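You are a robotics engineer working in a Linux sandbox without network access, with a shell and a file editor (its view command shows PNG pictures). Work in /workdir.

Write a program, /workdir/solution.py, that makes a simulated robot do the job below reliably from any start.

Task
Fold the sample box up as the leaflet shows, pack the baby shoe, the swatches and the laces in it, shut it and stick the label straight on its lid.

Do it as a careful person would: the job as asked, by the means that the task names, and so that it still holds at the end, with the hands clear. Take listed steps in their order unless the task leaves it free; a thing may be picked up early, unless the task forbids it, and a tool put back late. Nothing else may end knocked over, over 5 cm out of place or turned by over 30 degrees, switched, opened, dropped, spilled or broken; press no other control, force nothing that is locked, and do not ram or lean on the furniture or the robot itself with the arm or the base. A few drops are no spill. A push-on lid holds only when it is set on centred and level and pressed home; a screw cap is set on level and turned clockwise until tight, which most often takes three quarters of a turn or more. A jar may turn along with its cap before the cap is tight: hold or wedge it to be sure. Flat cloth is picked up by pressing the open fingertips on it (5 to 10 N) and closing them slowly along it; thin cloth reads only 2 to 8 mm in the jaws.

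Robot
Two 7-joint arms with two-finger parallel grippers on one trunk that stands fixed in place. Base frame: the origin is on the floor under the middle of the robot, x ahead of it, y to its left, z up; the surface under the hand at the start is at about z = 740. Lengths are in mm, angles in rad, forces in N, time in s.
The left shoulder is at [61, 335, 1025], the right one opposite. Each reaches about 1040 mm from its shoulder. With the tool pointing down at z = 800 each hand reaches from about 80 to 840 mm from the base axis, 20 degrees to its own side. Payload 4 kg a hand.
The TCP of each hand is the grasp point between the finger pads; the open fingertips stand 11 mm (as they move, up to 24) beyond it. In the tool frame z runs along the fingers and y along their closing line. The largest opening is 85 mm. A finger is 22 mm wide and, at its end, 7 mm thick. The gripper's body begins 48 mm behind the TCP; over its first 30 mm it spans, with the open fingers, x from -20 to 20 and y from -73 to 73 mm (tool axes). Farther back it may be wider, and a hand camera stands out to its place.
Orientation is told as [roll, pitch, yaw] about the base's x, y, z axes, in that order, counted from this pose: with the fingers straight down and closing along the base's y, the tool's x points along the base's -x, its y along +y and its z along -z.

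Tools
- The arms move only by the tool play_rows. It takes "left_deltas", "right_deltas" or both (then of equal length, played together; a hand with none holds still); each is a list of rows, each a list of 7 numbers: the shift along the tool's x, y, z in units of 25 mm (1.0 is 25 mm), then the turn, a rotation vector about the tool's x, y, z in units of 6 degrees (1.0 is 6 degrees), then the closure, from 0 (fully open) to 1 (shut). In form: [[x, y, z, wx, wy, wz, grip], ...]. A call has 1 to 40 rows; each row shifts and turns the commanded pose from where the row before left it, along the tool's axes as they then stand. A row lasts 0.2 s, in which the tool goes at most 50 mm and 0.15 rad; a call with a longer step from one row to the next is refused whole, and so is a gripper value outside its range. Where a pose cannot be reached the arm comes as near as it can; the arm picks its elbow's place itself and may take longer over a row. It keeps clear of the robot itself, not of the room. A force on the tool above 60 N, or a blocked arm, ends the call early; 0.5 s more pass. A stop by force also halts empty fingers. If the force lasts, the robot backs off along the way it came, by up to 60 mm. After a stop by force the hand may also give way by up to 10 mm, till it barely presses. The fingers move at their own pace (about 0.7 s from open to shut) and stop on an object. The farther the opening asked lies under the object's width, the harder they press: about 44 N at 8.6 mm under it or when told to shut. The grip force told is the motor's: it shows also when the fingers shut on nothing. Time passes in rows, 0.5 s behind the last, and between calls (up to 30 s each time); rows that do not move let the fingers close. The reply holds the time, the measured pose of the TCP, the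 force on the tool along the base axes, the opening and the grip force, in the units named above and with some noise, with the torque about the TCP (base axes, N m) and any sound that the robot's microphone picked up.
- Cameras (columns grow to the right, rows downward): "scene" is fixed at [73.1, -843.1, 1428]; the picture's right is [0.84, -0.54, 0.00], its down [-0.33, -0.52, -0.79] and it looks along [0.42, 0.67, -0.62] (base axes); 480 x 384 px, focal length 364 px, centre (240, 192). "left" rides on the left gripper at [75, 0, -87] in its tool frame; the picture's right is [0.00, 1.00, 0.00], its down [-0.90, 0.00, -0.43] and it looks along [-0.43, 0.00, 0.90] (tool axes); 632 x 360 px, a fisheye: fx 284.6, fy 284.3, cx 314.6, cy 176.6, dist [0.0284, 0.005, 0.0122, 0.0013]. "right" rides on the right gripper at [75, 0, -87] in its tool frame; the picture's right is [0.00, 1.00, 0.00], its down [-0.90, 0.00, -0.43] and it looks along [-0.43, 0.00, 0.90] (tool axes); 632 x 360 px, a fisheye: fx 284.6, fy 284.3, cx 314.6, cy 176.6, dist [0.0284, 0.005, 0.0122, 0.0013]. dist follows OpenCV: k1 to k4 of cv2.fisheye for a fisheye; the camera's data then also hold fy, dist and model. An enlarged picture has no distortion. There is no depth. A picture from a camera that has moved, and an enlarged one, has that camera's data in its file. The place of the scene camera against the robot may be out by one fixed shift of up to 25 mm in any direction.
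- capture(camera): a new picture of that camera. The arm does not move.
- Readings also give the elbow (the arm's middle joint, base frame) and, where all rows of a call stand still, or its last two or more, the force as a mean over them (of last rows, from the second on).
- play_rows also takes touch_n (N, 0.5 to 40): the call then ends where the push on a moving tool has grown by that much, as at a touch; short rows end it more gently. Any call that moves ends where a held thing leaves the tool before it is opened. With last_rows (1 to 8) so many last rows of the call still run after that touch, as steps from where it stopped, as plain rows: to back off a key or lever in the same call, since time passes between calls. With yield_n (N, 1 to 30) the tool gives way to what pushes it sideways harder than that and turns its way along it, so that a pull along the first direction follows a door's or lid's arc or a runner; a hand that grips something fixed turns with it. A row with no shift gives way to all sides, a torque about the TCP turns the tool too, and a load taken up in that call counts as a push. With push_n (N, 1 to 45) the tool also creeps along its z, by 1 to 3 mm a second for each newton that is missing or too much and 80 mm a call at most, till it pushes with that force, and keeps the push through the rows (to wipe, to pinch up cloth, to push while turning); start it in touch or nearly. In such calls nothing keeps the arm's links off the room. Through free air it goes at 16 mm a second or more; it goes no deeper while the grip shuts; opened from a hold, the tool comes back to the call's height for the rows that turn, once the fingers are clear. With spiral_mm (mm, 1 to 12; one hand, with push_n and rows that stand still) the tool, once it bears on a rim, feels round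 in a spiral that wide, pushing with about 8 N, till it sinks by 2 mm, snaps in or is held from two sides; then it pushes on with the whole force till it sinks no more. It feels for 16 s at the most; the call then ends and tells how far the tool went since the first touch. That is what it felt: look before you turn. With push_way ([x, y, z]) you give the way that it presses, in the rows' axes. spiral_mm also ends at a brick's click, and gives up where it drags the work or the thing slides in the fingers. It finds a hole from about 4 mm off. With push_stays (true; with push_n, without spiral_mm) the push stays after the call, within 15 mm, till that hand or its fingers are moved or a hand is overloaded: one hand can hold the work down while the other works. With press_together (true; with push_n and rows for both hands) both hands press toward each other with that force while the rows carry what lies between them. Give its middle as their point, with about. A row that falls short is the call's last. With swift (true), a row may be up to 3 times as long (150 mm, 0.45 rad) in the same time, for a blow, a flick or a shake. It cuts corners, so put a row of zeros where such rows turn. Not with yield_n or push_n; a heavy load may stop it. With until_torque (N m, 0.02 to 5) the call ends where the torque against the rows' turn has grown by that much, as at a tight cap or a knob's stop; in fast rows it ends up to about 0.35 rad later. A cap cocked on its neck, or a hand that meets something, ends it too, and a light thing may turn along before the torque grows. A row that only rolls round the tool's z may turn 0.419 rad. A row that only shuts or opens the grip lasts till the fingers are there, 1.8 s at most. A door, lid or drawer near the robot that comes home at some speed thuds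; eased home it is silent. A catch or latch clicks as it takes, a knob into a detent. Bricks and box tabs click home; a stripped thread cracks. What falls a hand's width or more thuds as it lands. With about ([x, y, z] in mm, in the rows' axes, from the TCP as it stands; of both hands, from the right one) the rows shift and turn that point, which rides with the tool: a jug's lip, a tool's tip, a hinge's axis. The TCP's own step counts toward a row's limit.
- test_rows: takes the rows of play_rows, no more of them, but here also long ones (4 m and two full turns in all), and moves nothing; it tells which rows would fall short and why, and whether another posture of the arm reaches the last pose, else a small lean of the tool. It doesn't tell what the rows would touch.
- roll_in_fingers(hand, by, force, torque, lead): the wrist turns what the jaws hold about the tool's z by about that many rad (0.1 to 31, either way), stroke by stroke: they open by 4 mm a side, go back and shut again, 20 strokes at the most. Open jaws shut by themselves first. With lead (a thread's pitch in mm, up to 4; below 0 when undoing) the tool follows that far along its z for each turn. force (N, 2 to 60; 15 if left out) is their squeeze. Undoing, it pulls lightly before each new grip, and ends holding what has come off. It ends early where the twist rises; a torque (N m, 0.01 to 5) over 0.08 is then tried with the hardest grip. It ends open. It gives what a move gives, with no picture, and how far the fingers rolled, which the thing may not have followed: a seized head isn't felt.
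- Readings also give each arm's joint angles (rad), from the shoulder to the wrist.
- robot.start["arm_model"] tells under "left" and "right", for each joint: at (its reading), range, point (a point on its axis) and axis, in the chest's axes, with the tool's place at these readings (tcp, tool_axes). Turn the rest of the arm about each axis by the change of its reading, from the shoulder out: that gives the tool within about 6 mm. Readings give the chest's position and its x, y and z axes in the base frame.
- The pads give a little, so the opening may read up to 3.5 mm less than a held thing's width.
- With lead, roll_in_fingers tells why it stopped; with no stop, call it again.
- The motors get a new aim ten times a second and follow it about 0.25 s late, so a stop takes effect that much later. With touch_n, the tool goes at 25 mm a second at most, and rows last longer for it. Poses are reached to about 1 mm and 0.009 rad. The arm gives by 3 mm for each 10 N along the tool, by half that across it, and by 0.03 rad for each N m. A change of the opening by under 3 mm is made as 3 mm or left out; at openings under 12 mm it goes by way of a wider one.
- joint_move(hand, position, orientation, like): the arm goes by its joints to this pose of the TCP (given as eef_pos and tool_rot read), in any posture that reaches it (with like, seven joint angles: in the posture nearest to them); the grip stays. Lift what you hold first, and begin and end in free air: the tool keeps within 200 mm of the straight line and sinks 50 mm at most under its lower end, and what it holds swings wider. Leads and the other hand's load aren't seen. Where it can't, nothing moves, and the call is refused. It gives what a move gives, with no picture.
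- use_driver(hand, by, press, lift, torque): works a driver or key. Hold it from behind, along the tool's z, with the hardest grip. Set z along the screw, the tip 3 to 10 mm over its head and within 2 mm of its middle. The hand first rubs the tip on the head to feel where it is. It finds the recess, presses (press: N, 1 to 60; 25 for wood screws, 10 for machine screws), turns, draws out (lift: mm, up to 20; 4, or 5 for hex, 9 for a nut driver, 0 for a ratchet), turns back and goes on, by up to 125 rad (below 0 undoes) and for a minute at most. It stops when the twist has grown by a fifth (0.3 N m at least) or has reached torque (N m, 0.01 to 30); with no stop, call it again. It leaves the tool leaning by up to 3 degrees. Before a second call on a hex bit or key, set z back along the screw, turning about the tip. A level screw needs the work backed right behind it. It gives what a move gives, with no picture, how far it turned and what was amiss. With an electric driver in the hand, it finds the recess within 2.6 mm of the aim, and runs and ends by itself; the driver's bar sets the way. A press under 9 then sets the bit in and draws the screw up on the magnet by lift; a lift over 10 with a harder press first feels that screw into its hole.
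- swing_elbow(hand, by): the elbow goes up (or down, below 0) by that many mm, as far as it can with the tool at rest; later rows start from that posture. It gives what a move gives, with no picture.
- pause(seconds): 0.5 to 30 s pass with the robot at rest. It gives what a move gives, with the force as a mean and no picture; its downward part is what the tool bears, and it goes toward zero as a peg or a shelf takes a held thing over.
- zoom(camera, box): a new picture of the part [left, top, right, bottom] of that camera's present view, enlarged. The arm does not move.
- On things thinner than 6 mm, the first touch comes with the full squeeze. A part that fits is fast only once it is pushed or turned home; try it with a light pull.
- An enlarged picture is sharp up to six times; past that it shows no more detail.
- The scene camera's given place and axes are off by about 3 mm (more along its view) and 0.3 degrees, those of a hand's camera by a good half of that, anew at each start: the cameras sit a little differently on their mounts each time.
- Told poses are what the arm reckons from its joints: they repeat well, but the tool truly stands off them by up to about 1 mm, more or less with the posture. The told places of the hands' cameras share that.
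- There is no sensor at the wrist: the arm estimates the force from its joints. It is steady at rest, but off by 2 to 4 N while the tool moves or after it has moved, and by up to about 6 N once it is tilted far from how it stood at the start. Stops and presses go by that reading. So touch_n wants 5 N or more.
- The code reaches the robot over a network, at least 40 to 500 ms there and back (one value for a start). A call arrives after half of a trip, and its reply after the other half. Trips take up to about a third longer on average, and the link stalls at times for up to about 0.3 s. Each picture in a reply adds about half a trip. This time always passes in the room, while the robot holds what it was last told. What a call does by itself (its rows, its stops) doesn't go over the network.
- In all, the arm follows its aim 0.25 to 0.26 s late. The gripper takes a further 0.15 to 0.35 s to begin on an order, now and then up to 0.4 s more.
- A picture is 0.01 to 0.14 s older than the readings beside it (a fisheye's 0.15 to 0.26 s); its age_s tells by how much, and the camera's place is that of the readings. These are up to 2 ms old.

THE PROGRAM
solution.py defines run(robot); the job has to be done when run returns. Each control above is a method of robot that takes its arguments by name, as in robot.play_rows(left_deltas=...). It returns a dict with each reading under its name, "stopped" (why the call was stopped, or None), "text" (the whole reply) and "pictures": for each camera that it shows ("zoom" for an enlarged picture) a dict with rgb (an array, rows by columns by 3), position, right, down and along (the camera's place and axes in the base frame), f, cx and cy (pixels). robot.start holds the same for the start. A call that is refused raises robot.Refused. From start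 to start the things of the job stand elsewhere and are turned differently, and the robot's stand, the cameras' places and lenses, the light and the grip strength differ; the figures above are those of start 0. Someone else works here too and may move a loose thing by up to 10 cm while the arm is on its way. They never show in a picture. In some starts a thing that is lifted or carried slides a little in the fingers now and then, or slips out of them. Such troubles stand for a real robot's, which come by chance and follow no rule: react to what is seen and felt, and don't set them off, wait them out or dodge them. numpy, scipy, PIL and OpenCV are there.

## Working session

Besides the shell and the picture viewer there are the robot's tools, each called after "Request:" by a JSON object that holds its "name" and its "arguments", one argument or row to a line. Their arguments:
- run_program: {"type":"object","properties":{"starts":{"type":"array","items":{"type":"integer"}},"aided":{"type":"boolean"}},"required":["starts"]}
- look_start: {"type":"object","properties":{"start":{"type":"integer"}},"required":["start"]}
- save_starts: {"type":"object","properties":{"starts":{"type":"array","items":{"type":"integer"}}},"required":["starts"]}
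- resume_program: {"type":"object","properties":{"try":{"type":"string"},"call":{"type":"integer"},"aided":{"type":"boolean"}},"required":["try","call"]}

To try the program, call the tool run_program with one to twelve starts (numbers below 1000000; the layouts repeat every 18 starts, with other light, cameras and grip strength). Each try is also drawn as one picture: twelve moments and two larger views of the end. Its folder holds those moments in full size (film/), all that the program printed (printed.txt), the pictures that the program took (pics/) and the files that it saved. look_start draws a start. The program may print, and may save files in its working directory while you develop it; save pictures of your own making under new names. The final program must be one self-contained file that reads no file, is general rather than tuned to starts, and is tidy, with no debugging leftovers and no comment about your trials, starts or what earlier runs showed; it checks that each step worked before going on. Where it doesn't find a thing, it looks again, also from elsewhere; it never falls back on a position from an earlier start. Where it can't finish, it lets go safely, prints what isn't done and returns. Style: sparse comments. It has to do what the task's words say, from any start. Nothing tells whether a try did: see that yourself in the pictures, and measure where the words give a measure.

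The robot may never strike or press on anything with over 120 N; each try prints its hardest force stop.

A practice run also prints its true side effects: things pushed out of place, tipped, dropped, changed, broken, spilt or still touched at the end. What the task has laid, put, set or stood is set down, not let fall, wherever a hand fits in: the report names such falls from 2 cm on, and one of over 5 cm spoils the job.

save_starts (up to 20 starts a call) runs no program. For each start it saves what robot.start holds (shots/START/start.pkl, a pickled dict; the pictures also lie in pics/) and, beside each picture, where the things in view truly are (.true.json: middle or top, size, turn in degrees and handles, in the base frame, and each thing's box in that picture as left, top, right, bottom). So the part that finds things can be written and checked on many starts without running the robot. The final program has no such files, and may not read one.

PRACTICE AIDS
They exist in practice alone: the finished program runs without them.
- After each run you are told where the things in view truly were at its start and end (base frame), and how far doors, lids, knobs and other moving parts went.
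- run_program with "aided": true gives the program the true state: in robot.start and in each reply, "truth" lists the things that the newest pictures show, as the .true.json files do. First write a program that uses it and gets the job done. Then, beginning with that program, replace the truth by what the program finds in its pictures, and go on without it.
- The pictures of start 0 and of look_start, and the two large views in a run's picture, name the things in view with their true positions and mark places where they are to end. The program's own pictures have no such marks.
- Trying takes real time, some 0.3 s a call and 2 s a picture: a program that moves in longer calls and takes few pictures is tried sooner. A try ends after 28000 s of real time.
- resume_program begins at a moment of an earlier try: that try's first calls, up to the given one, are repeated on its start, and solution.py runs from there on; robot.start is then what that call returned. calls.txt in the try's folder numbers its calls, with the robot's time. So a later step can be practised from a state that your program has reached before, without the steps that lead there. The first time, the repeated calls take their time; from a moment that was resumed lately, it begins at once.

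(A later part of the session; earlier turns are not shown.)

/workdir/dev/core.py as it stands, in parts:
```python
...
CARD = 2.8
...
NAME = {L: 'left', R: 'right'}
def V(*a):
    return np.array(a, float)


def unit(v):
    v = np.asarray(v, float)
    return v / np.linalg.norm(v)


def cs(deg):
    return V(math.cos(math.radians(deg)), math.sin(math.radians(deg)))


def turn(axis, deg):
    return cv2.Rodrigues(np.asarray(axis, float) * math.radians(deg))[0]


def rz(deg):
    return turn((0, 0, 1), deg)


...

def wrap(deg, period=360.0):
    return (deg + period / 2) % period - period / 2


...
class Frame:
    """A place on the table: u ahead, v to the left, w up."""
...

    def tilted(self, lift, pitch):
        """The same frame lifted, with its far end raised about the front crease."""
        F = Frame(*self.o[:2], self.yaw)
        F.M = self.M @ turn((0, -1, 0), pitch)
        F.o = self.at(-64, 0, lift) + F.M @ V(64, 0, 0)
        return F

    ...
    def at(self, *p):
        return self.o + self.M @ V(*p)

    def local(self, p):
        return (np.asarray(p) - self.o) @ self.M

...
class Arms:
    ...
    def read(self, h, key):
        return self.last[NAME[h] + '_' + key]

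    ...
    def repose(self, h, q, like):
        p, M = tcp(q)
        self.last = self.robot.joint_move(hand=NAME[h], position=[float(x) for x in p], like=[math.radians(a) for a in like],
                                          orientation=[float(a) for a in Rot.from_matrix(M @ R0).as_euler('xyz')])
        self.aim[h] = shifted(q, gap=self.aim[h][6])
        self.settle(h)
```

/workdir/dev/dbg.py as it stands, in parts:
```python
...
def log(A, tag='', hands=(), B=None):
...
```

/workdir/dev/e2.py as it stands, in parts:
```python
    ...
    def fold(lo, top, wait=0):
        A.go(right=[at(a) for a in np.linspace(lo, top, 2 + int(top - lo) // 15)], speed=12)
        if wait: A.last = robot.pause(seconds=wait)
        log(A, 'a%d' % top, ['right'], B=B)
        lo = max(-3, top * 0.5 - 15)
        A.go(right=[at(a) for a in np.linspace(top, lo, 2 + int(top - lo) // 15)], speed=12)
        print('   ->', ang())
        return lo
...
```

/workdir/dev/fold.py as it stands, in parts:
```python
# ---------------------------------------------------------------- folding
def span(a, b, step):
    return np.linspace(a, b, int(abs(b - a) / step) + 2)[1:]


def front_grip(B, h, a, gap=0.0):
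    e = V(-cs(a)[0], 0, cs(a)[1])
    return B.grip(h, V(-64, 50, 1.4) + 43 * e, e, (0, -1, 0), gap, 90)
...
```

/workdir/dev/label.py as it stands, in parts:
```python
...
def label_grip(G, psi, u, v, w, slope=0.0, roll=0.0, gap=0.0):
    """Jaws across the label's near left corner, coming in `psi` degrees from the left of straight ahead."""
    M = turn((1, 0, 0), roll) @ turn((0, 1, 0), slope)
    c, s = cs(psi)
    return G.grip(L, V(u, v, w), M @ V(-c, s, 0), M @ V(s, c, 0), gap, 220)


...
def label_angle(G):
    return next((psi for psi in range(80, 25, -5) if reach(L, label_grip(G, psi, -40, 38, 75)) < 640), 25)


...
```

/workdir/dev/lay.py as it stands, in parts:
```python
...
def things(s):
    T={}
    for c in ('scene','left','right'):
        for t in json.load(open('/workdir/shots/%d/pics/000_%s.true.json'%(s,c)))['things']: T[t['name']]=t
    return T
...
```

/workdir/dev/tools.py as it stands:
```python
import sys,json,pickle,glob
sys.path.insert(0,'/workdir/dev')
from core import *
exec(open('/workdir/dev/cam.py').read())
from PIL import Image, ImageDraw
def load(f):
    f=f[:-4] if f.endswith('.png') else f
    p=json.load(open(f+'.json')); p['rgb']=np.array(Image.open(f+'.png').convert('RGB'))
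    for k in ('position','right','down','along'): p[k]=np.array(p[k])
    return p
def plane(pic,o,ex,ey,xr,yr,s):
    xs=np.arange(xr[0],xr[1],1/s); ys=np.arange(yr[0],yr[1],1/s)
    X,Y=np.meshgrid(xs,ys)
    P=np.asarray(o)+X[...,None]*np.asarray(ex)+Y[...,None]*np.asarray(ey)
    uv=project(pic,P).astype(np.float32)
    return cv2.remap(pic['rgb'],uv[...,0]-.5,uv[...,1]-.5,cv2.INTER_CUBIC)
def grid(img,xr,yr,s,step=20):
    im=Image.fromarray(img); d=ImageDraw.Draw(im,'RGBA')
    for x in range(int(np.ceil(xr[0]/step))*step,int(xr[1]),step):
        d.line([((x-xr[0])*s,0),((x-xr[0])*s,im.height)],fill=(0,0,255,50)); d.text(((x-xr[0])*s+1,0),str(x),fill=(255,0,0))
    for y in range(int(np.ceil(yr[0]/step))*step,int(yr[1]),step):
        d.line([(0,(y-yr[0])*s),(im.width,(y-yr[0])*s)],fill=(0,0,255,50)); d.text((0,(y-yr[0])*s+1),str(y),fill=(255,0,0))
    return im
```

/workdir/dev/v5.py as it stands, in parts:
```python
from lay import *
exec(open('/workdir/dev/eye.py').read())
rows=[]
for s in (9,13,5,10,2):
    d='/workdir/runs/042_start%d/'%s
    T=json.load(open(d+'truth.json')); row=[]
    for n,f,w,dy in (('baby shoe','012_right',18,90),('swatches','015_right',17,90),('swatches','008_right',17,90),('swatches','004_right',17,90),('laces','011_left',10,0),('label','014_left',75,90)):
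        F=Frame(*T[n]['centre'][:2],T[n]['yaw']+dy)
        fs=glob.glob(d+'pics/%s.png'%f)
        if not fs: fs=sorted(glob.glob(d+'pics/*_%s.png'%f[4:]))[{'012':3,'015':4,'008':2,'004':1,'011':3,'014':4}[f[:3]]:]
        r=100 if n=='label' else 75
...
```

View /workdir/tmp/a.png

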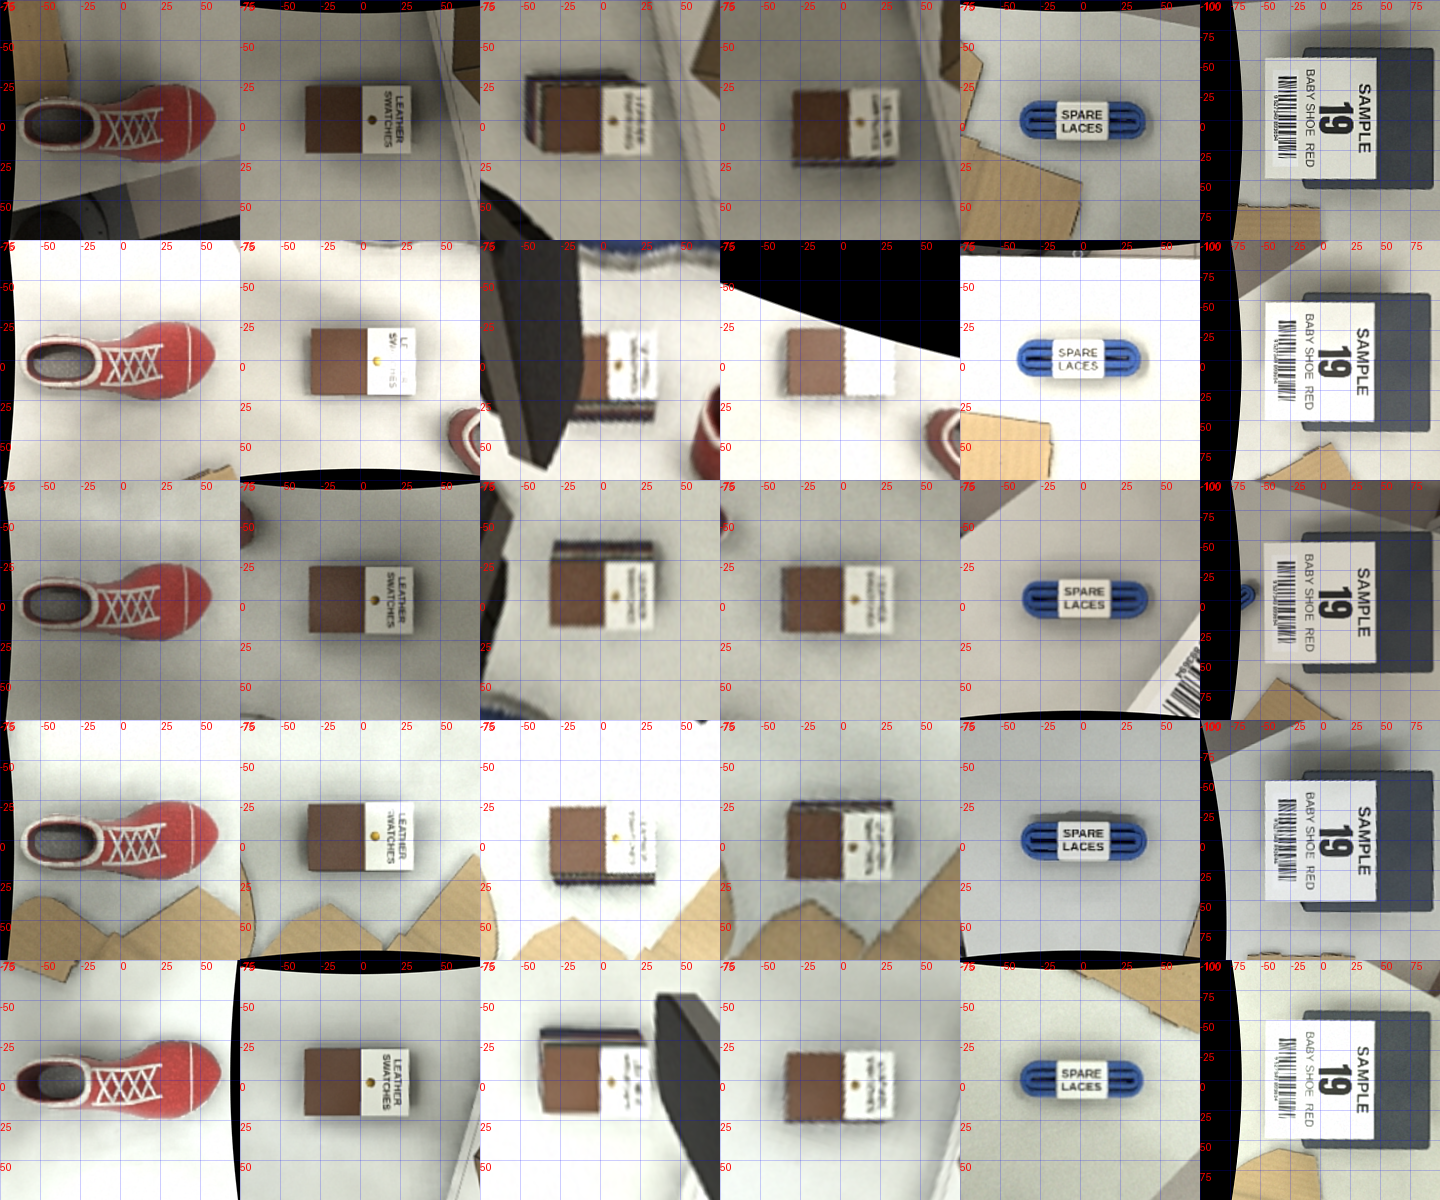

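```bash
cd /workdir; cp dev/eye.py dev/eye_old.py; cat > dev/eye.py <<'EOF'


# ---------------------------------------------------------------- seeing
def ramp(x, a, b):
    return np.clip((x - a) / (b - a), 0, 1).astype(np.float32)


class View:
    """A hand camera's picture, balanced against the grey of the room, with a soft mask for each colour."""

    def __init__(self, pic, hand, mount=np.zeros(6)):
        self.hand = hand
        self.told = {k: np.array(v) if isinstance(v, (list, tuple)) else v for k, v in pic.items() if k != 'rgb'}
        self.remount(mount)
        rgb = cv2.GaussianBlur(np.asarray(pic['rgb'], np.float32), (0, 0), 0.6) + 4
        hi, lo = rgb.max(2), rgb.min(2)
        grey = (hi - lo < 0.22 * hi) & (hi > np.percentile(hi, 45))
        r, g, b = (rgb / (np.median(rgb[grey], 0) if grey.sum() > 500 else hi.mean())).transpose(2, 0, 1)
        warm, rosy = np.log(r / b), np.log(r / g)
        self.warm, self.light = warm.astype(np.float32), g.astype(np.float32)
        lit = ramp(g, 0.08, 0.14)
        self.mask = {
            'card': ramp(warm, 0.08, 0.32) * ramp(rosy - 0.55 * warm, 0.04, 0) * ramp(g, 0.15, 0.25),
            'pale': ramp(abs(warm), 0.32, 0.08) * ramp(g, 0.42, 0.58),
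            'gold': ramp(warm, 0.05, 0.3),
            'red': ramp(rosy, 0.2, 0.4) * ramp(rosy - 0.76 * warm, -0.02, 0.04) * lit,
            'blue': ramp(-warm, 0.35, 0.6) * lit,
            'brown': ramp(warm, 0.12, 0.28) * ramp(rosy - 0.44 * warm, -0.02, 0.03) * ramp(rosy - 0.85 * warm, 0.03, -0.03) * ramp(g, 0.85, 0.7) * lit,
            'slate': ramp(-warm, 0.02, 0.1) * ramp(-warm, 0.6, 0.45) * ramp(g, 0.75, 0.6) * lit,
        }

    def remount(self, mount):
        """Corrects the camera's place by a shift (mm) and a turn (degrees) in its own axes."""
        axes = np.column_stack([self.told[k] for k in ('right', 'down', 'along')])
        self.at, self.axes = self.told['position'] + axes @ mount[:3], axes @ turn(mount[3:], 1)

    def pixel(self, P):
        c, (x, y, z) = self.told, np.moveaxis((np.asarray(P, float) - self.at) @ self.axes, -1, 0)
        r = np.maximum(np.hypot(x, y), 1e-9)
        t = np.minimum(np.arctan2(r, z), 1.5)
        s = t * np.polyval([*c['dist'][::-1], 1], t * t) / r
        return np.stack([c['cx'] + c['f'] * x * s, c['cy'] + c['fy'] * y * s], -1)

    @staticmethod
    def sample(image, uv):
        uv = (uv - 0.5).astype(np.float32)
        return cv2.remap(image, uv[..., 0], uv[..., 1], cv2.INTER_LINEAR)

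    def plan(self, image, F, w, cells, cell):
        """The image as it lies on the level w above the table, in a square round the frame F."""
        g = np.arange(-cells, cells + 1) * cell
        return self.sample(image, self.pixel(F.o + np.dstack(np.broadcast_arrays(g[:, None], g, w)) @ F.M.T))


def rect(u0, u1, v0, v1):
    return V((u0, v0), (u1, v0), (u1, v1), (u0, v1))


def mirrored(half):
    return V(*[(u, -v) for u, v in half], *half[::-1])


def stencil(polygon, rim, yaw, cell, n):
    """Weights that average over a polygon, or over a rim that wide round it."""
    fine = np.zeros((4 * n, 4 * n), np.uint8)
    points = (polygon @ rz(yaw)[:2, :2].T)[:, ::-1] * 4 / cell + 2 * n - 0.5
    cv2.fillPoly(fine, [np.round(points * 16).astype(np.int32)], 255, shift=4)
    if rim:
        fine = 255 * ((cv2.distanceTransform(255 - fine, cv2.DIST_L2, 3) < 1 + 4 * rim / cell) & (fine == 0)).astype(np.uint8)
    k = cv2.resize(fine, (n, n), interpolation=cv2.INTER_AREA).astype(np.float32)
    return k / k.sum()


def search(views, look, F, reach, yaws, cell, allowed=None):
    """Score and frame of the best fit within `reach` of F; a look lists patches (colour, level, polygon, rim, weight)."""
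    half = math.ceil(max(np.linalg.norm(p[2], axis=1).max() + p[3] for p in look) / cell)
    m = round(reach / cell)
    plans = {key: np.max([v.plan(v.mask[key[0]], F, key[1], m + half, cell) for v in views], 0) for key in {p[:2] for p in look}}
    g = np.arange(-m, m + 1) * cell
    places = F.o[:2] + np.dstack(np.broadcast_arrays(g[:, None], g)) @ F.M[:2, :2].T
    barred = 0 if allowed is None else 9.0 * ~allowed(places)
    best = (-9, F)
    for yaw in yaws:
        score = -barred
        for key, plan in plans.items():
            k = sum(p[4] * stencil(p[2], p[3], yaw, cell, 2 * half + 1) for p in look if p[:2] == key)
            score = score + cv2.matchTemplate(plan, k, cv2.TM_CCORR)
        i = np.unravel_index(score.argmax(), score.shape)
        if score[i] > best[0]:
            best = (float(score[i]), Frame(*places[i], wrap(F.yaw + yaw)))
    return best


def edge_marks(view, F, shape, reach):
    """Where the edges of a shape show: points of the model, and their normals and places in the picture."""
    edges, inner, outer = shape
    P, T = [], []
    eye = F.local(view.at)[:2]
    for a, b, low, high in edges:
        t = unit(b - a)
        for d in np.arange(3, np.linalg.norm(b - a) - 2.9, 4.0):
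            P.append(V(*(a + t * d), low if (eye - a) @ V(t[1], -t[0]) > 0 else high))
            T.append(V(*t, 0))
    P, T = np.array(P), np.array(T)
    world = F.o + P @ F.M.T
    uv = view.pixel(world)
    along = view.pixel(world + T @ F.M.T) - uv
    out = view.pixel(world + np.cross(T, (0, 0, 1)) @ F.M.T) - uv
    normal = along[:, ::-1] * (1, -1) / np.maximum(np.linalg.norm(along, axis=1), 1e-9)[:, None]
    scale = (normal * out).sum(1)
    normal *= np.sign(scale)[:, None]
    steps = np.arange(-30, 30.1, 0.5)
    line = uv[:, None] + normal[:, None] * steps[:, None]
    inside, outside = (view.sample(view.mask[name], line) for name in (inner, outer))
    k = np.r_[np.ones(6), np.zeros(9)][None].astype(np.float32) / 6
    fit = np.minimum(cv2.filter2D(inside, -1, k), cv2.filter2D(outside, -1, k[:, ::-1]))
    drop = cv2.filter2D(inside - outside, -1, V([1, 1, 1, 0, -1, -1, -1]) / 6)
    worth = (fit > 0.6) * drop * (abs(steps) < np.clip(reach * abs(scale), 2, 24)[:, None])
    i = np.clip(worth.argmax(1), 6, len(steps) - 7)
    good = (worth.max(1) > 0.2) & (abs(scale) > 0.25)
    rows, near = np.arange(len(i))[:, None], i[:, None] + np.arange(-5, 6)
    signal = view.sample(view.warm if 'card' in (inner, outer) else view.light, line)[rows, near]
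    slope = np.maximum(np.gradient(signal, axis=1) * np.sign(signal[:, -1:] - signal[:, :1]), 0) ** 2 + 1e-9
    shift = (slope * steps[near]).sum(1) / slope.sum(1) - 0.3 * (inner == 'card')
    return P[good], normal[good], (uv + normal * shift[:, None])[good]


def misfit(view, F, marks):
    P, normal, uv = marks
    return ((view.pixel(F.o + P @ F.M.T) - uv) * normal).sum(1)


def fit_edges(views, F, shape, reach=10.0):
    """The frame near F whose edges lie on those seen, and how unsure it is at the worst (mm or degrees)."""
    for r in (reach, max(reach / 3, 3), 2):
        marks = [edge_marks(v, F, shape, r) for v in views]
        errors = lambda d: np.concatenate([misfit(v, F.moved(*d), m) for v, m in zip(views, marks)] + [d * (0.02, 0.02, 0.04)])
        fit = least_squares(errors, np.zeros(3), loss='cauchy', f_scale=max(0.6, r / 5))
        F = F.moved(*fit.x)
    return F, 2 * np.sqrt(np.diag(np.linalg.inv(fit.jac.T @ fit.jac + 1e-6 * np.eye(3))).max())


def fit_mounts(views, F):
    """How each camera sits on its hand, from views of the flat blank at F."""
    spread = np.r_[([1.7] * 3 + [0.17] * 3 + [1.0] * 3) * 2, 50, 50, 20, [0.3] * 3 * len(views)]
    x = np.zeros(len(spread))

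    def place(x):
        for i, v in enumerate(views):
            own = x[:9] if v.hand == L else x[9:18]
            v.remount(own[:6])
            v.at = v.at + own[6:] + x[21 + 3 * i:24 + 3 * i]
        return F.moved(*x[18:21])

    def errors(x):
        G = place(x)
        return np.concatenate([0.6 * soft * np.arctan(misfit(v, G, m) / soft) for v, m in zip(views, marks)] + [x / spread])

    for reach, soft in ((10, 3), (4, 1.3), (2, 1)):
        G = place(x)
        marks = [edge_marks(v, G, FLAT, reach) for v in views]
        x = least_squares(errors, x, max_nfev=12).x
    return {L: x[:6], R: x[9:15]}


def sides(polygon, low, high, keep=lambda u, v: True):
    """The edges of an upright prism whose middles `keep` lets through."""
    return [(a, b, low, high) for a, b in zip(polygon, np.roll(polygon, -1, 0)) if keep(*(a + b) / 2)]


def blob(colour, w, polygon, rim, weight=1.0):
    return [(colour, w, polygon, 0, weight), (colour, w, polygon, rim, -weight)]


BLANK = mirrored([(-131.5, 12), (-131, 86), (-127.5, 97), (-126.5, 124), (-113, 148.5), (-72, 148.5), (-65, 147), (-64, 160),
                  (-60, 164), (-57.5, 232), (-48, 235), (-26, 235), (-20, 232.8), (20, 232.8), (26, 235), (48, 235), (57.5, 232),
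                  (60, 164), (64, 160), (65, 147), (72, 148.5), (113, 148.5), (126.5, 124), (128, 94), (134, 86), (142, 103),
                  (162, 124), (186, 140), (228, 140), (247, 85), (258, 76), (298, 76), (311, 69), (316.5, 56)])
SHOE = mirrored([(-62, 6), (-55, 15), (-42, 19), (-15, 18), (10, 21), (30, 25), (46, 20), (57, 10), (61, 3)])
FLAT = (sides(BLANK, 0, CARD), 'card', 'pale')
ON_FEEDER = (sides(rect(-12, 46, -50, 50), 75, 75, lambda u, v: u > 0), 'pale', 'slate')
LOOK = {
    'blank': blob('card', 2, BLANK, 25),
    'baby shoe': blob('red', 20, SHOE, 10, 1.5) + [('red', 30, rect(-50, -25, -7, 7), 0, -0.2)],
    'swatches': blob('brown', 17, rect(-33, 2.5, -21, 21), 7, 0.8) + blob('gold', 17, rect(6.5, 11.5, -2.5, 2.5), 3, 0.3)
    + [('pale', 17, rect(4, 33, -21, 21), 0, 0.2), ('red', 17, rect(-33, 33, -21, 21), 0, -1), ('card', 17, rect(-33, 2.5, -21, 21), 0, -0.5)],
    'laces': [('blue', 12, rect(16, 37, -10, 10), 0, 0.5), ('blue', 12, rect(-37, -16, -10, 10), 0, 0.5),
              ('blue', 12, rect(-13, 13, -9, 9), 0, -0.6), ('blue', 12, rect(-37, 37, -11, 11), 7, -1.2)],
    'feeder': [('slate', 75, rect(46, 94, -58, 58), 0, 0.5), ('slate', 75, rect(-14, 46, 50, 58), 0, 0.15),
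               ('slate', 75, rect(-14, 46, -58, -50), 0, 0.15), ('slate', 75, rect(-46, 46, -50, 50), 0, -0.6),
               ('pale', 75, rect(-46, 46, -50, 50), 0, 0.25), ('slate', 75, rect(-46, 96, -60, 60), 20, -0.3)],
}
EOF
python3 - <<'EOF'
import re
s=open('/workdir/dev/core.py').read()
if 'def moved' not in s:
    s=s.replace('''    def tilted(self, lift, pitch):''','''    def moved(self, du, dv, yaw=0.0):
        return Frame(*self.at(du, dv, 0)[:2], self.yaw + yaw)

    def tilted(self, lift, pitch):''')
    open('/workdir/dev/core.py','w').write(s)
EOF
cat > dev/v6.py <<'EOF'
from lay import *
exec(open('/workdir/dev/eye.py').read())
import time
np.set_printoptions(suppress=True,linewidth=200)
def tf(T,n):
    t=T['label' if n=='feeder' else n]; return Frame(*t['centre'][:2],wrap(t['yaw']+(0 if n=='laces' else 90)))
def test(T,views,n):
    F=tf(T,n); h=L if n in('laces','feeder') else R; out=''
    for v in views:
        t=time.time()
        sc,G=search([v],LOOK[n],Frame(500,h*300,0),330,range(-60,61,6) if n=='feeder' else range(0,180 if n=='laces' else 360,10),4 if n in('feeder','baby shoe') else 3)
        s2,G2=search([v],LOOK[n],G,8,[a+b for a in np.arange(-10,11,2) for b in ((0,) if n in('laces','feeder') else (0,180))],1)
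        e=F.local(G2.o)
        out+=' | %.2f %.2f %4.0f %4.0f %4.0f'%(sc,s2,e[0],e[1],wrap(G2.yaw-F.yaw,180 if n=='laces' else 360))
    return out+' %.1fs'%(time.time()-t)
for n in sys.argv[1:]:
    n=n.replace('_',' '); h=L if n in('laces','feeder') else R
    print(n)
    for s in (9,13,5,10,2):
        d='/workdir/runs/042_start%d/'%s
        T=json.load(open(d+'truth.json'))
        print('%2d'%s,test(T,[View(load(f),h) for f in sorted(glob.glob(d+'pics/*_%s.png'%NAME[h]))],n))
    for k in range(0,18,3):
        print(' '.join('%2d'%s+test(things(s),[View(load('/workdir/shots/%d/pics/000_%s'%(s,NAME[h])),h)],n) for s in range(k,k+3)))
EOF
cd dev; python3 v6.py baby_shoe swatches laces feeder
```

```text
baby shoe
 9  | 0.59 0.61    2   -1    2 | 0.88 0.90    8    9    4 | 0.58 0.63   -5   -1    2 | 0.64 0.70    2   -3    2 | 0.87 0.90   -1   13    4 0.1s
13  | 0.05 0.05   -9   18 -148 | 0.63 0.70   -1   -4    2 | 0.93 0.98    6  -10    0 | 0.64 0.67    1   -1    2 | 0.23 0.23  -12   17 -148 0.1s
 5  | 0.78 0.84   -0   -3    0 | 0.63 0.66    1   -1    4 | 0.88 0.90    0  -14    2 | 0.63 0.66   -0   -2    2 | 0.44 0.45   -6   -1    2 0.1s
10  | 0.76 0.82    8   -5    3 | 0.74 0.82    6   -2    5 | 0.90 0.95    9   -8    1 | 0.64 0.69    4   -1    1 | 0.79 0.85    8   -2    1 0.1s
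 2  | 0.57 0.60    3   -3    3 | 0.71 0.72    8   -1    3 | 0.78 0.83   -4    4    3 | 0.71 0.73    2   -0    3 | 0.88 0.92    6    6    3 0.1s
 0 | 0.59 0.61    1   -3   10 0.1s  1 | 0.68 0.72    2    3    2 0.1s  2 | 0.57 0.60    3   -3    3 0.1s
 3 | 0.00 0.00  102  649  115 0.1s  4 | 0.49 0.50   10  -12   27 0.1s  5 | 0.78 0.84   -0   -3    0 0.1s
 6 | 0.76 0.86    3   -0    0 0.1s  7 | 0.69 0.72    0   -1    9 0.1s  8 | 0.72 0.76   -0    1    7 0.1s
 9 | 0.59 0.61    2   -1    2 0.1s 10 | 0.76 0.82    8   -5    3 0.1s 11 | 0.56 0.58   55   14 -162 0.1s
12 | 0.79 0.86    8    6    5 0.1s 13 | 0.05 0.05  -19   14 -148 0.1s 14 | 0.72 0.79   -5   -4    0 0.1s
15 | 0.67 0.74   -1   -0    1 0.1s 16 | 0.70 0.78   -2   -4   -1 0.1s 17 | 0.76 0.81    3    5    3 0.1s
swatches
 9  | 0.43 0.44  -23   25  111 | 0.66 0.73    3   -2    3 | 0.67 0.74   -2    1   -3 | 0.70 0.75   -0    0   -1 | 0.76 0.89   -2    1   -1 0.2s
13  | 0.85 0.92    1    0    3 | 0.80 0.84  -31   -1  179 | 0.51 0.58    2   -3   -1 | 0.27 0.27   66  -41 -111 | 0.89 1.03    1   -1    1 0.3s
 5  | 0.91 0.96   -1    2   -2 | 0.83 0.97   -1    0    0 | 0.80 0.87    1    3   -4 | 0.24 0.24  -64   46  166 | 0.93 1.08    0    0   -2 0.3s
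10  | 0.73 0.81   -3   -0    2 | 0.75 0.79   -1   -4   -2 | 0.76 0.90    1    1    2 | 0.94 1.04    3    1    0 | 0.98 1.06    1    2    2 0.3s
 2  | 0.76 0.81   -3   -3   -2 | 0.81 0.92   -0   -3    2 | 0.83 0.90   -2   -1   -2 | 0.28 0.30  -23   12  150 | 0.91 1.03   -2   -2    0 0.2s
 0 | 0.75 0.82   -1   -1    2 0.2s  1 | 0.94 1.02   -1    6   -4 0.2s  2 | 0.76 0.81   -3   -3   -2 0.2s
 3 | 0.88 0.96   -1    0    1 0.3s  4 | 0.99 1.06   -3   -0   -3 0.2s  5 | 0.91 0.96   -1    2   -2 0.3s
 6 | 0.68 0.75    4   -2    2 0.2s  7 | 0.80 0.94   -1    2   -1 0.3s  8 | 0.90 1.04   -0    5   -2 0.3s
 9 | 0.43 0.44  -23   25  111 0.3s 10 | 0.73 0.81   -3   -0    2 0.3s 11 | 0.85 0.95   -4    1    2 0.3s
12 | 0.23 0.23  -35  442 -179 0.3s 13 | 0.85 0.92    1    0    3 0.3s 14 | 0.69 0.79    1   -4   -4 0.3s
15 | 0.90 0.98    4   -3    3 0.2s 16 | 0.96 0.97   -0    1   -3 0.3s 17 | 0.85 1.00    2   -4    2 0.3s
laces
 9  | 0.00 0.00 -331  203   69 | 0.77 0.81    1   -3   -1 | 0.54 0.57   -3   -3    3 | 0.82 0.87    1   -0   -1 | 0.00 0.00 -331  203   69 0.0s
13  | 0.18 0.17   -1   -7   -1 | 0.73 0.77    3   -5   -1 | 0.41 0.42  -31   19  -89 | 0.80 0.84   -1    1   -1 | 0.00 0.00 -226  132   79 0.0s
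 5  | 0.68 0.74   -2   -1   -1 | 0.71 0.77   -1    2   -1 | 0.38 0.39  -26  -29   87 | 0.80 0.86    2    1   -1 | 0.32 0.33   30   24   83 0.0s
10  | 0.77 0.83    0    0    0 | 0.81 0.85    1    2    0 | 0.69 0.70    1   -1   -2 | 0.76 0.81    2   -1    0 | 0.00 0.00 -232 -417    0 0.0s
 2  | 0.00 0.00  359  151  -54 | 0.73 0.79   -3    2    0 | 0.73 0.77   -0    6    0 | 0.76 0.88    1    1    0 | 0.00 0.00  359  151  -54 0.0s
 0 | 0.73 0.80   -2   -2    0 0.0s  1 | 0.42 0.45  -25  -25   87 0.0s  2 | 0.00 0.00  359  151  -54 0.0s
 3 | 0.73 0.79    1    2    0 0.0s  4 | 0.70 0.78   -1   -1    2 0.0s  5 | 0.68 0.74   -2   -1   -1 0.0s
 6 | 0.70 0.76   -1   -3    0 0.0s  7 | 0.49 0.52   -1   -2   -1 0.0s  8 | 0.68 0.78   -1    0    0 0.0s
 9 | 0.00 0.00 -331  203   69 0.0s 10 | 0.77 0.83    0    0    0 0.0s 11 | 0.37 0.38   28   25  -85 0.0s
12 | 0.00 0.00    7 -471   13 0.0s 13 | 0.18 0.17   -1   -7   -1 0.0s 14 | 0.55 0.58   -2    2    0 0.0s
15 | 0.75 0.82   -0   -0   -1 0.0s 16 | 0.74 0.84    1   -2    0 0.0s 17 | 0.72 0.81   -0    4    0 0.0s
feeder
 9  | 0.90 0.96   -0    2   -1 | 0.63 0.65    3    1   -1 | 0.84 0.88    2    0   -1 | 0.72 0.75    2    1   -1 | 0.89 0.96   -0    2   -1 0.2s
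13  | 0.86 0.90   -0   -5   -1 | 0.88 0.93    0    3    1 | 0.85 0.88    6   -5   -1 | 0.41 0.42   -2   -8   -3 | 0.88 0.94   -1   -1   -1 0.2s
 5  | 0.70 0.73   -2   -2    0 | 0.88 0.96   -3    2    0 | 0.76 0.80    1    0    0 | 0.41 0.44    0    2    0 | 0.90 0.96   -1   -2    0 0.2s
10  | 0.82 0.86   -0   -1   -1 | 0.89 0.95    0    1   -1 | 0.83 0.87    2   -1   -1 | 0.79 0.84    2   -1   -1 | 0.89 0.95   -0   -0   -1 0.2s
 2  | 0.76 0.82   -4    1   -2 | 0.89 0.94    1    1    0 | 0.42 0.46 -258  278  -98 | 0.42 0.46 -263  299  -98 | 0.87 0.94   -1    0    0 0.3s
 0 | 0.65 0.67    0   -1   -2 0.2s  1 | 0.89 0.94   -3   -0    1 0.2s  2 | 0.76 0.82   -4    1   -2 0.2s
 3 | 0.83 0.87   -1    0   -1 0.2s  4 | 0.89 0.94   -2   -1   -1 0.2s  5 | 0.70 0.73   -2   -2    0 0.2s
 6 | 0.79 0.86   -2   -2   -1 0.2s  7 | 0.83 0.85   -1   -1   -1 0.2s  8 | 0.70 0.75   -1   -2    0 0.2s
 9 | 0.90 0.96   -0    2   -1 0.2s 10 | 0.82 0.86   -0   -1   -1 0.2s 11 | 0.83 0.88    1   -3   -1 0.2s
12 | 0.88 0.92    1    1    0 0.2s 13 | 0.86 0.90   -0   -5   -1 0.2s 14 | 0.84 0.88   -2   -3   -2 0.2s
15 | 0.74 0.77   -2    0    0 0.2s 16 | 0.84 0.89   -4   -0    1 0.2s 17 | 0.77 0.78   -1   -4   -2 0.2s
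```

```bash
cd /workdir; python3 - <<'EOF'
s=open('/workdir/dev/eye.py').read()
s=s.replace("""    'feeder': [""","""    'boot': blob('blue', 25, 2.04 * SHOE, 15, 1.3),
    'feeder': [""")
s=s.replace('''def sides(''','''def table_edge(views, limit):
    """The x of the table's near edge: the last step from dark to light short of `limit`."""
    rise = []
    for v in views:
        light, card = (v.plan(image, Frame(300, 0, 0), 0, 100, 4)[50:150] for image in (v.light, v.mask['card']))
        step = np.log(np.maximum(light[2:], 0.05) / np.maximum(light[:-2], 0.05))
        rise.append(np.clip(step, 0, 0.3) * (light[2:] > 0.6) * (card[2:] + card[:-2] < 0.5))
    x = 104 + 4 * np.arange(98)
    strength = np.sort(rise, 0)[-2:].min(0).mean(1) * (x < limit)
    return x[strength > 0.6 * strength.max()].max(initial=100), np.round(strength.max(), 2)


def sides(''',1)
open('/workdir/dev/eye.py','w').write(s)
EOF
cat > dev/v7.py <<'EOF'
from lay import *
exec(open('/workdir/dev/eye.py').read())
E=[283,275,245,215,215,380,370,220,243,210,365,250,283,215,305,275,305,283]
for s in (9,13,5,10,2):
    d='/workdir/runs/042_start%d/'%s
    T=json.load(open(d+'truth.json'))
    fs=sorted(glob.glob(d+'pics/*_left.png')+glob.glob(d+'pics/*_right.png'))
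    vs=[View(load(f),L if 'left' in f else R) for f in fs][:6]
    sc,G=search([v for v in vs if v.hand==R],LOOK['boot'],Frame(500,-400,0),300,range(0,360,15),8)
    print(s,E[s],table_edge(vs,T['sample box']['centre'][0]-60),table_edge(vs[2:],T['sample box']['centre'][0]-60),'%.2f'%sc,G.o[:2],G.yaw,T['football boot']['centre'],T['football boot']['yaw'])
for s in range(18):
    vs=[View(load('/workdir/shots/%d/pics/000_%s'%(s,NAME[h])),h) for h in NAME]
    print(s,E[s],table_edge(vs,things(s)['sample box']['centre'][0]-60),table_edge(vs[:1],things(s)['sample box']['centre'][0]-60),table_edge(vs[1:],things(s)['sample box']['centre'][0]-60))
EOF
cd dev; python3 v7.py
```

```text
9 210 (np.int64(228), np.float32(0.26)) (np.int64(228), np.float32(0.22)) 0.93 [ 428. -352.] 0.0 [433.0, -358.0, 775.0] 90.0
13 215 (np.int64(228), np.float32(0.2)) (np.int64(228), np.float32(0.2)) 0.88 [ 428. -544.] 0.0 [433.0, -558.0, 775.0] 90.0
5 380 (np.int64(376), np.float32(0.24)) (np.int64(376), np.float32(0.22)) 0.81 [ 580. -440.] 0.0 [583.0, -458.0, 775.0] 90.0
10 365 (np.int64(380), np.float32(0.2)) (np.int64(380), np.float32(0.18)) 0.85 [ 580. -400.] 0.0 [583.0, -408.0, 775.0] 90.0
2 245 (np.int64(228), np.float32(0.2)) (np.int64(228), np.float32(0.19)) 0.81 [ 436. -448.] 0.0 [433.0, -458.0, 775.0] 90.0
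0 283 (np.int64(380), np.float32(0.02)) (np.int64(312), np.float32(0.1)) (np.int64(328), np.float32(0.08))
1 275 (np.int64(384), np.float32(0.01)) (np.int64(336), np.float32(0.08)) (np.int64(380), np.float32(0.09))
2 245 (np.int64(336), np.float32(0.0)) (np.int64(320), np.float32(0.02)) (np.int64(276), np.float32(0.09))
3 215 (np.int64(284), np.float32(0.01)) (np.int64(296), np.float32(0.06)) (np.int64(280), np.float32(0.02))
4 215 (np.int64(340), np.float32(0.01)) (np.int64(340), np.float32(0.05)) (np.int64(304), np.float32(0.02))
5 380 (np.int64(376), np.float32(0.08)) (np.int64(376), np.float32(0.24)) (np.int64(396), np.float32(0.08))
6 370 (np.int64(372), np.float32(0.11)) (np.int64(376), np.float32(0.14)) (np.int64(372), np.float32(0.15))
7 220 (np.int64(100), np.float32(0.0)) (np.int64(308), np.float32(0.02)) (np.int64(308), np.float32(0.01))
8 243 (np.int64(284), np.float32(0.01)) (np.int64(280), np.float32(0.11)) (np.int64(276), np.float32(0.02))
9 210 (np.int64(312), np.float32(0.0)) (np.int64(272), np.float32(0.01)) (np.int64(228), np.float32(0.2))
10 365 (np.int64(376), np.float32(0.16)) (np.int64(380), np.float32(0.18)) (np.int64(376), np.float32(0.18))
11 250 (np.int64(328), np.float32(0.02)) (np.int64(308), np.float32(0.04)) (np.int64(328), np.float32(0.05))
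12 283 (np.int64(380), np.float32(0.01)) (np.int64(408), np.float32(0.07)) (np.int64(392), np.float32(0.09))
13 215 (np.int64(312), np.float32(0.02)) (np.int64(308), np.float32(0.04)) (np.int64(312), np.float32(0.02))
14 305 (np.int64(364), np.float32(0.01)) (np.int64(396), np.float32(0.07)) (np.int64(384), np.float32(0.06))
15 275 (np.int64(352), np.float32(0.0)) (np.int64(360), np.float32(0.07)) (np.int64(360), np.float32(0.06))
16 305 (np.int64(100), np.float32(0.0)) (np.int64(340), np.float32(0.02)) (np.int64(328), np.float32(0.04))
17 283 (np.int64(364), np.float32(0.0)) (np.int64(300), np.float32(0.08)) (np.int64(368), np.float32(0.01))
```

```bash
cd /workdir; cat > dev/plan.py <<'EOF'


# ---------------------------------------------------------------- choosing places
OUTLINE = {'baby shoe': SHOE, 'swatches': rect(-33, 33, -21, 21), 'laces': rect(-38, 38, -12, 12), 'boot': 2.04 * SHOE,
           'feeder': rect(-46, 96, -60, 60)}
LOW, TALL = [(-66, 66, 238), (-15, 15, 268)], [(-115, 115, 240), (-30, 30, 303)]
FOLDING_ROOM = {'swatches': LOW, 'laces': LOW, 'baby shoe': [(-66, 66, 238), (-25, 25, 283), (-112, 112, 190)], 'boot': TALL, 'feeder': TALL}
PICKING_ROOM = [(-130, 200, 160), (20, 170, 210)]
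PACKING_ROOM = {**dict.fromkeys(('swatches', 'laces', 'baby shoe'), PICKING_ROOM), **dict.fromkeys(('boot', 'feeder'), [(-90, 160, 190)])}


def border(F, polygon):
    return np.array([F.at(*p, 0)[:2] for a, b in zip(polygon, np.roll(polygon, -1, 0)) for p in span(a, b, 12)])


def clearance(places, yaw, points, room):
    """How far the points stay outside the zones (u from, u to, |v| up to) of a box at each of the places."""
    u, v = np.moveaxis((points - places[:, None]) @ rz(yaw)[:2, :2], -1, 0)
    return np.min([np.maximum(np.maximum(a - u, u - b), abs(v) - side).min(1) for a, b, side in room], 0)


def best_place(edge, things, room, worth):
    """The frame on the table that keeps the room clear of the things and is worth the most."""
    places = V(*[(x, y) for x in np.arange(max(edge + 85, 390), edge + 281, 10) for y in range(-150, 151, 10)])
    best = (-1e9,)
    for yaw in range(-30, 31, 3):
        clear = np.min([clearance(places, yaw, border(F, OUTLINE[n]), room[n]) for n, F in things.items()] + [np.full(len(places), 30)], 0)
        score = np.interp(clear, (-100, 8, 30), (-300, 0, 12)) + worth(places, yaw)
        i = score.argmax()
        best = max(best, (score[i], *places[i], yaw, clear[i]))
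    print('place', np.round(best).tolist(), end=' ')
    return Frame(*best[1:4])


def handy(places, yaw):
    x, y = places.T
    return -0.5 * abs(yaw) - max(abs(yaw) - 15, 0) - (y / 50) ** 2 - ((x - 440) / 35) ** 2
EOF
python3 - <<'EOF'
s=open('/workdir/dev/fold.py').read()
s=s.replace('''def span(a, b, step):
    return np.linspace(a, b, int(abs(b - a) / step) + 2)[1:]


''','')
open('/workdir/dev/fold.py','w').write(s)
s=open('/workdir/dev/core.py').read()
if 'def span' not in s:
    s=s.replace('''def wrap(''','''def span(a, b, step):
    """Even steps from a to b, without a."""
    return np.linspace(a, b, int(np.linalg.norm(b - a) / step) + 2)[1:]


def wrap(''')
    open('/workdir/dev/core.py','w').write(s)
EOF
cat > dev/p1.py <<'EOF'
from lay import *
for f in ('eye','label','plan'): exec(open('/workdir/dev/%s.py'%f).read())
def tf(T,n):
    t=T[{'feeder':'label','boot':'football boot'}.get(n,n)]; return Frame(*t['centre'][:2],wrap(t['yaw']+(0 if n=='laces' else 90 if n!='boot' else -90)))
def scene(s):
    T=things(s)
    for k in (s+18,s+36,s+54):
        try: T={**things(k),**T}
        except: pass
    return T
E=[283,275,245,215,215,380,370,220,243,210,365,250,283,215,305,275,305,283]
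if __name__=='__main__':
  for s in range(18):
    T=scene(s); th={}
    for n in OUTLINE:
        try: th[n]=tf(T,n)
        except KeyError: print('(no %s)'%n,end='')
    edge=th['boot'].o[0]-205 if 'boot' in th else E[s]
    print(s,edge,T['sample box']['centre'][:2],end=' ')
    D=best_place(edge,th,FOLDING_ROOM,handy)
    G=th['feeder']; psi=label_angle(G)
    W=best_place(edge,th,PACKING_ROOM,lambda p,yaw:handy(p,yaw)-np.linalg.norm(p-D.o[:2],axis=1)/10-abs(yaw-D.yaw)/3)
    lay=lambda B:min(reach(L,label_grip(B.moved(2,-20),psi,-31-11*cs(psi)[1]+du,38,LID+w,sl)) for du,w,sl in((10,110,0),(12,70,20),(6,28,35)))
    print('G',G.o[:2],G.yaw,'psi',psi,'%.0f'%reach(L, label_grip(G, psi, -40, 38, 75)),'lay %.0f %.0f'%(lay(D),lay(W)))
EOF
cd dev; python3 p1.py
```

```text
0 278.0 [514.0, -91.0] place [-3.0, 460.0, -130.0, 0.0, 15.0] place [-2.0, 460.0, -130.0, 0.0, 17.0] G [548. 233.] -30.0 psi 70 636 lay 307 307
(no boot)1 275 [467.0, 71.0] place [-13.0, 400.0, 40.0, -18.0, 10.0] place [-2.0, 470.0, 30.0, 0.0, 29.0] G [607. 314.] -5.0 psi 80 634 lay 384 342
(no boot)2 245 [400.0, 37.0] place [1.0, 420.0, 20.0, 15.0, 24.0] place [6.0, 420.0, 10.0, 0.0, 30.0] G [536. 310.] 28.0 psi 80 396 lay 214 293
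(no boot)3 215 [384.0, -5.0] place [4.0, 390.0, 0.0, 12.0, 30.0] place [-8.0, 390.0, -40.0, 15.0, 21.0] G [555. 222.] 23.0 psi 80 385 lay 203 198
(no boot)4 215 [404.0, -1.0] place [1.0, 430.0, -10.0, 3.0, 13.0] place [11.0, 430.0, -10.0, 0.0, 30.0] G [502. 319.] 19.0 psi 80 433 lay 285 302
5 378.0 [510.0, 13.0] place [4.0, 463.0, -10.0, 0.0, 15.0] place [12.0, 463.0, -10.0, 0.0, 30.0] G [546. 346.] 16.0 psi 80 494 lay 333 333
(no boot)6 370 [490.0, -49.0] place [12.0, 455.0, 10.0, 0.0, 30.0] place [12.0, 455.0, 10.0, 0.0, 30.0] G [738. 260.] -5.0 psi 65 634 lay 249 249
(no boot)7 220 [369.0, -43.0] place [6.0, 460.0, -60.0, 9.0, 30.0] place [7.0, 460.0, -60.0, 0.0, 30.0] G [565. 297.] -33.0 psi 55 631 lay 220 233
8 278.0 [387.0, -6.0] place [-1.0, 410.0, 10.0, 12.0, 18.0] place [7.0, 410.0, 10.0, 0.0, 30.0] G [545. 301.] 16.0 psi 80 463 lay 220 284
(no boot)9 210 [373.0, 96.0] place [12.0, 440.0, 0.0, 0.0, 30.0] place [3.0, 460.0, 60.0, 0.0, 29.0] G [454. 423.] -5.0 psi 80 606 lay 311 338
(no boot)10 365 [495.0, 68.0] place [-4.0, 450.0, 40.0, -18.0, 24.0] place [-11.0, 450.0, 90.0, 0.0, 14.0] G [657. 386.] -25.0 psi 40 632 lay 219 140
(no boot)11 250 [408.0, -93.0] place [-1.0, 480.0, -70.0, -6.0, 18.0] place [7.0, 480.0, -70.0, 0.0, 30.0] G [417. 296.] 21.0 psi 80 368 lay 387 353
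(no boot)12 283 [532.0, 60.0] place [12.0, 460.0, -10.0, 0.0, 30.0] place [2.0, 430.0, 50.0, -3.0, 30.0] G [623. 323.] -4.0 psi 75 622 lay 303 299
(no boot)13 215 [376.0, -65.0] place [-1.0, 410.0, -110.0, 6.0, 22.0] place [4.0, 410.0, -110.0, 0.0, 30.0] G [482. 255.] -33.0 psi 75 626 lay 254 277
14 328.0 [499.0, 31.0] place [4.0, 483.0, 40.0, 12.0, 30.0] place [6.0, 483.0, 40.0, 0.0, 30.0] G [535. 404.] 10.0 psi 80 562 lay 287 356
(no boot)15 275 [467.0, 13.0] place [2.0, 400.0, 50.0, 15.0, 29.0] place [4.0, 410.0, 30.0, 0.0, 30.0] G [586. 327.] 4.0 psi 80 575 lay 199 286
(no boot)16 305 [439.0, 88.0] place [8.0, 440.0, 100.0, 0.0, 30.0] place [4.0, 400.0, 70.0, 0.0, 30.0] G [643. 293.] -7.0 psi 75 638 lay 304 260
17 278.0 [431.0, -32.0] place [8.0, 390.0, -10.0, 3.0, 30.0] place [3.0, 390.0, -60.0, 0.0, 30.0] G [589. 220.] -16.0 psi 80 634 lay 248 269
```

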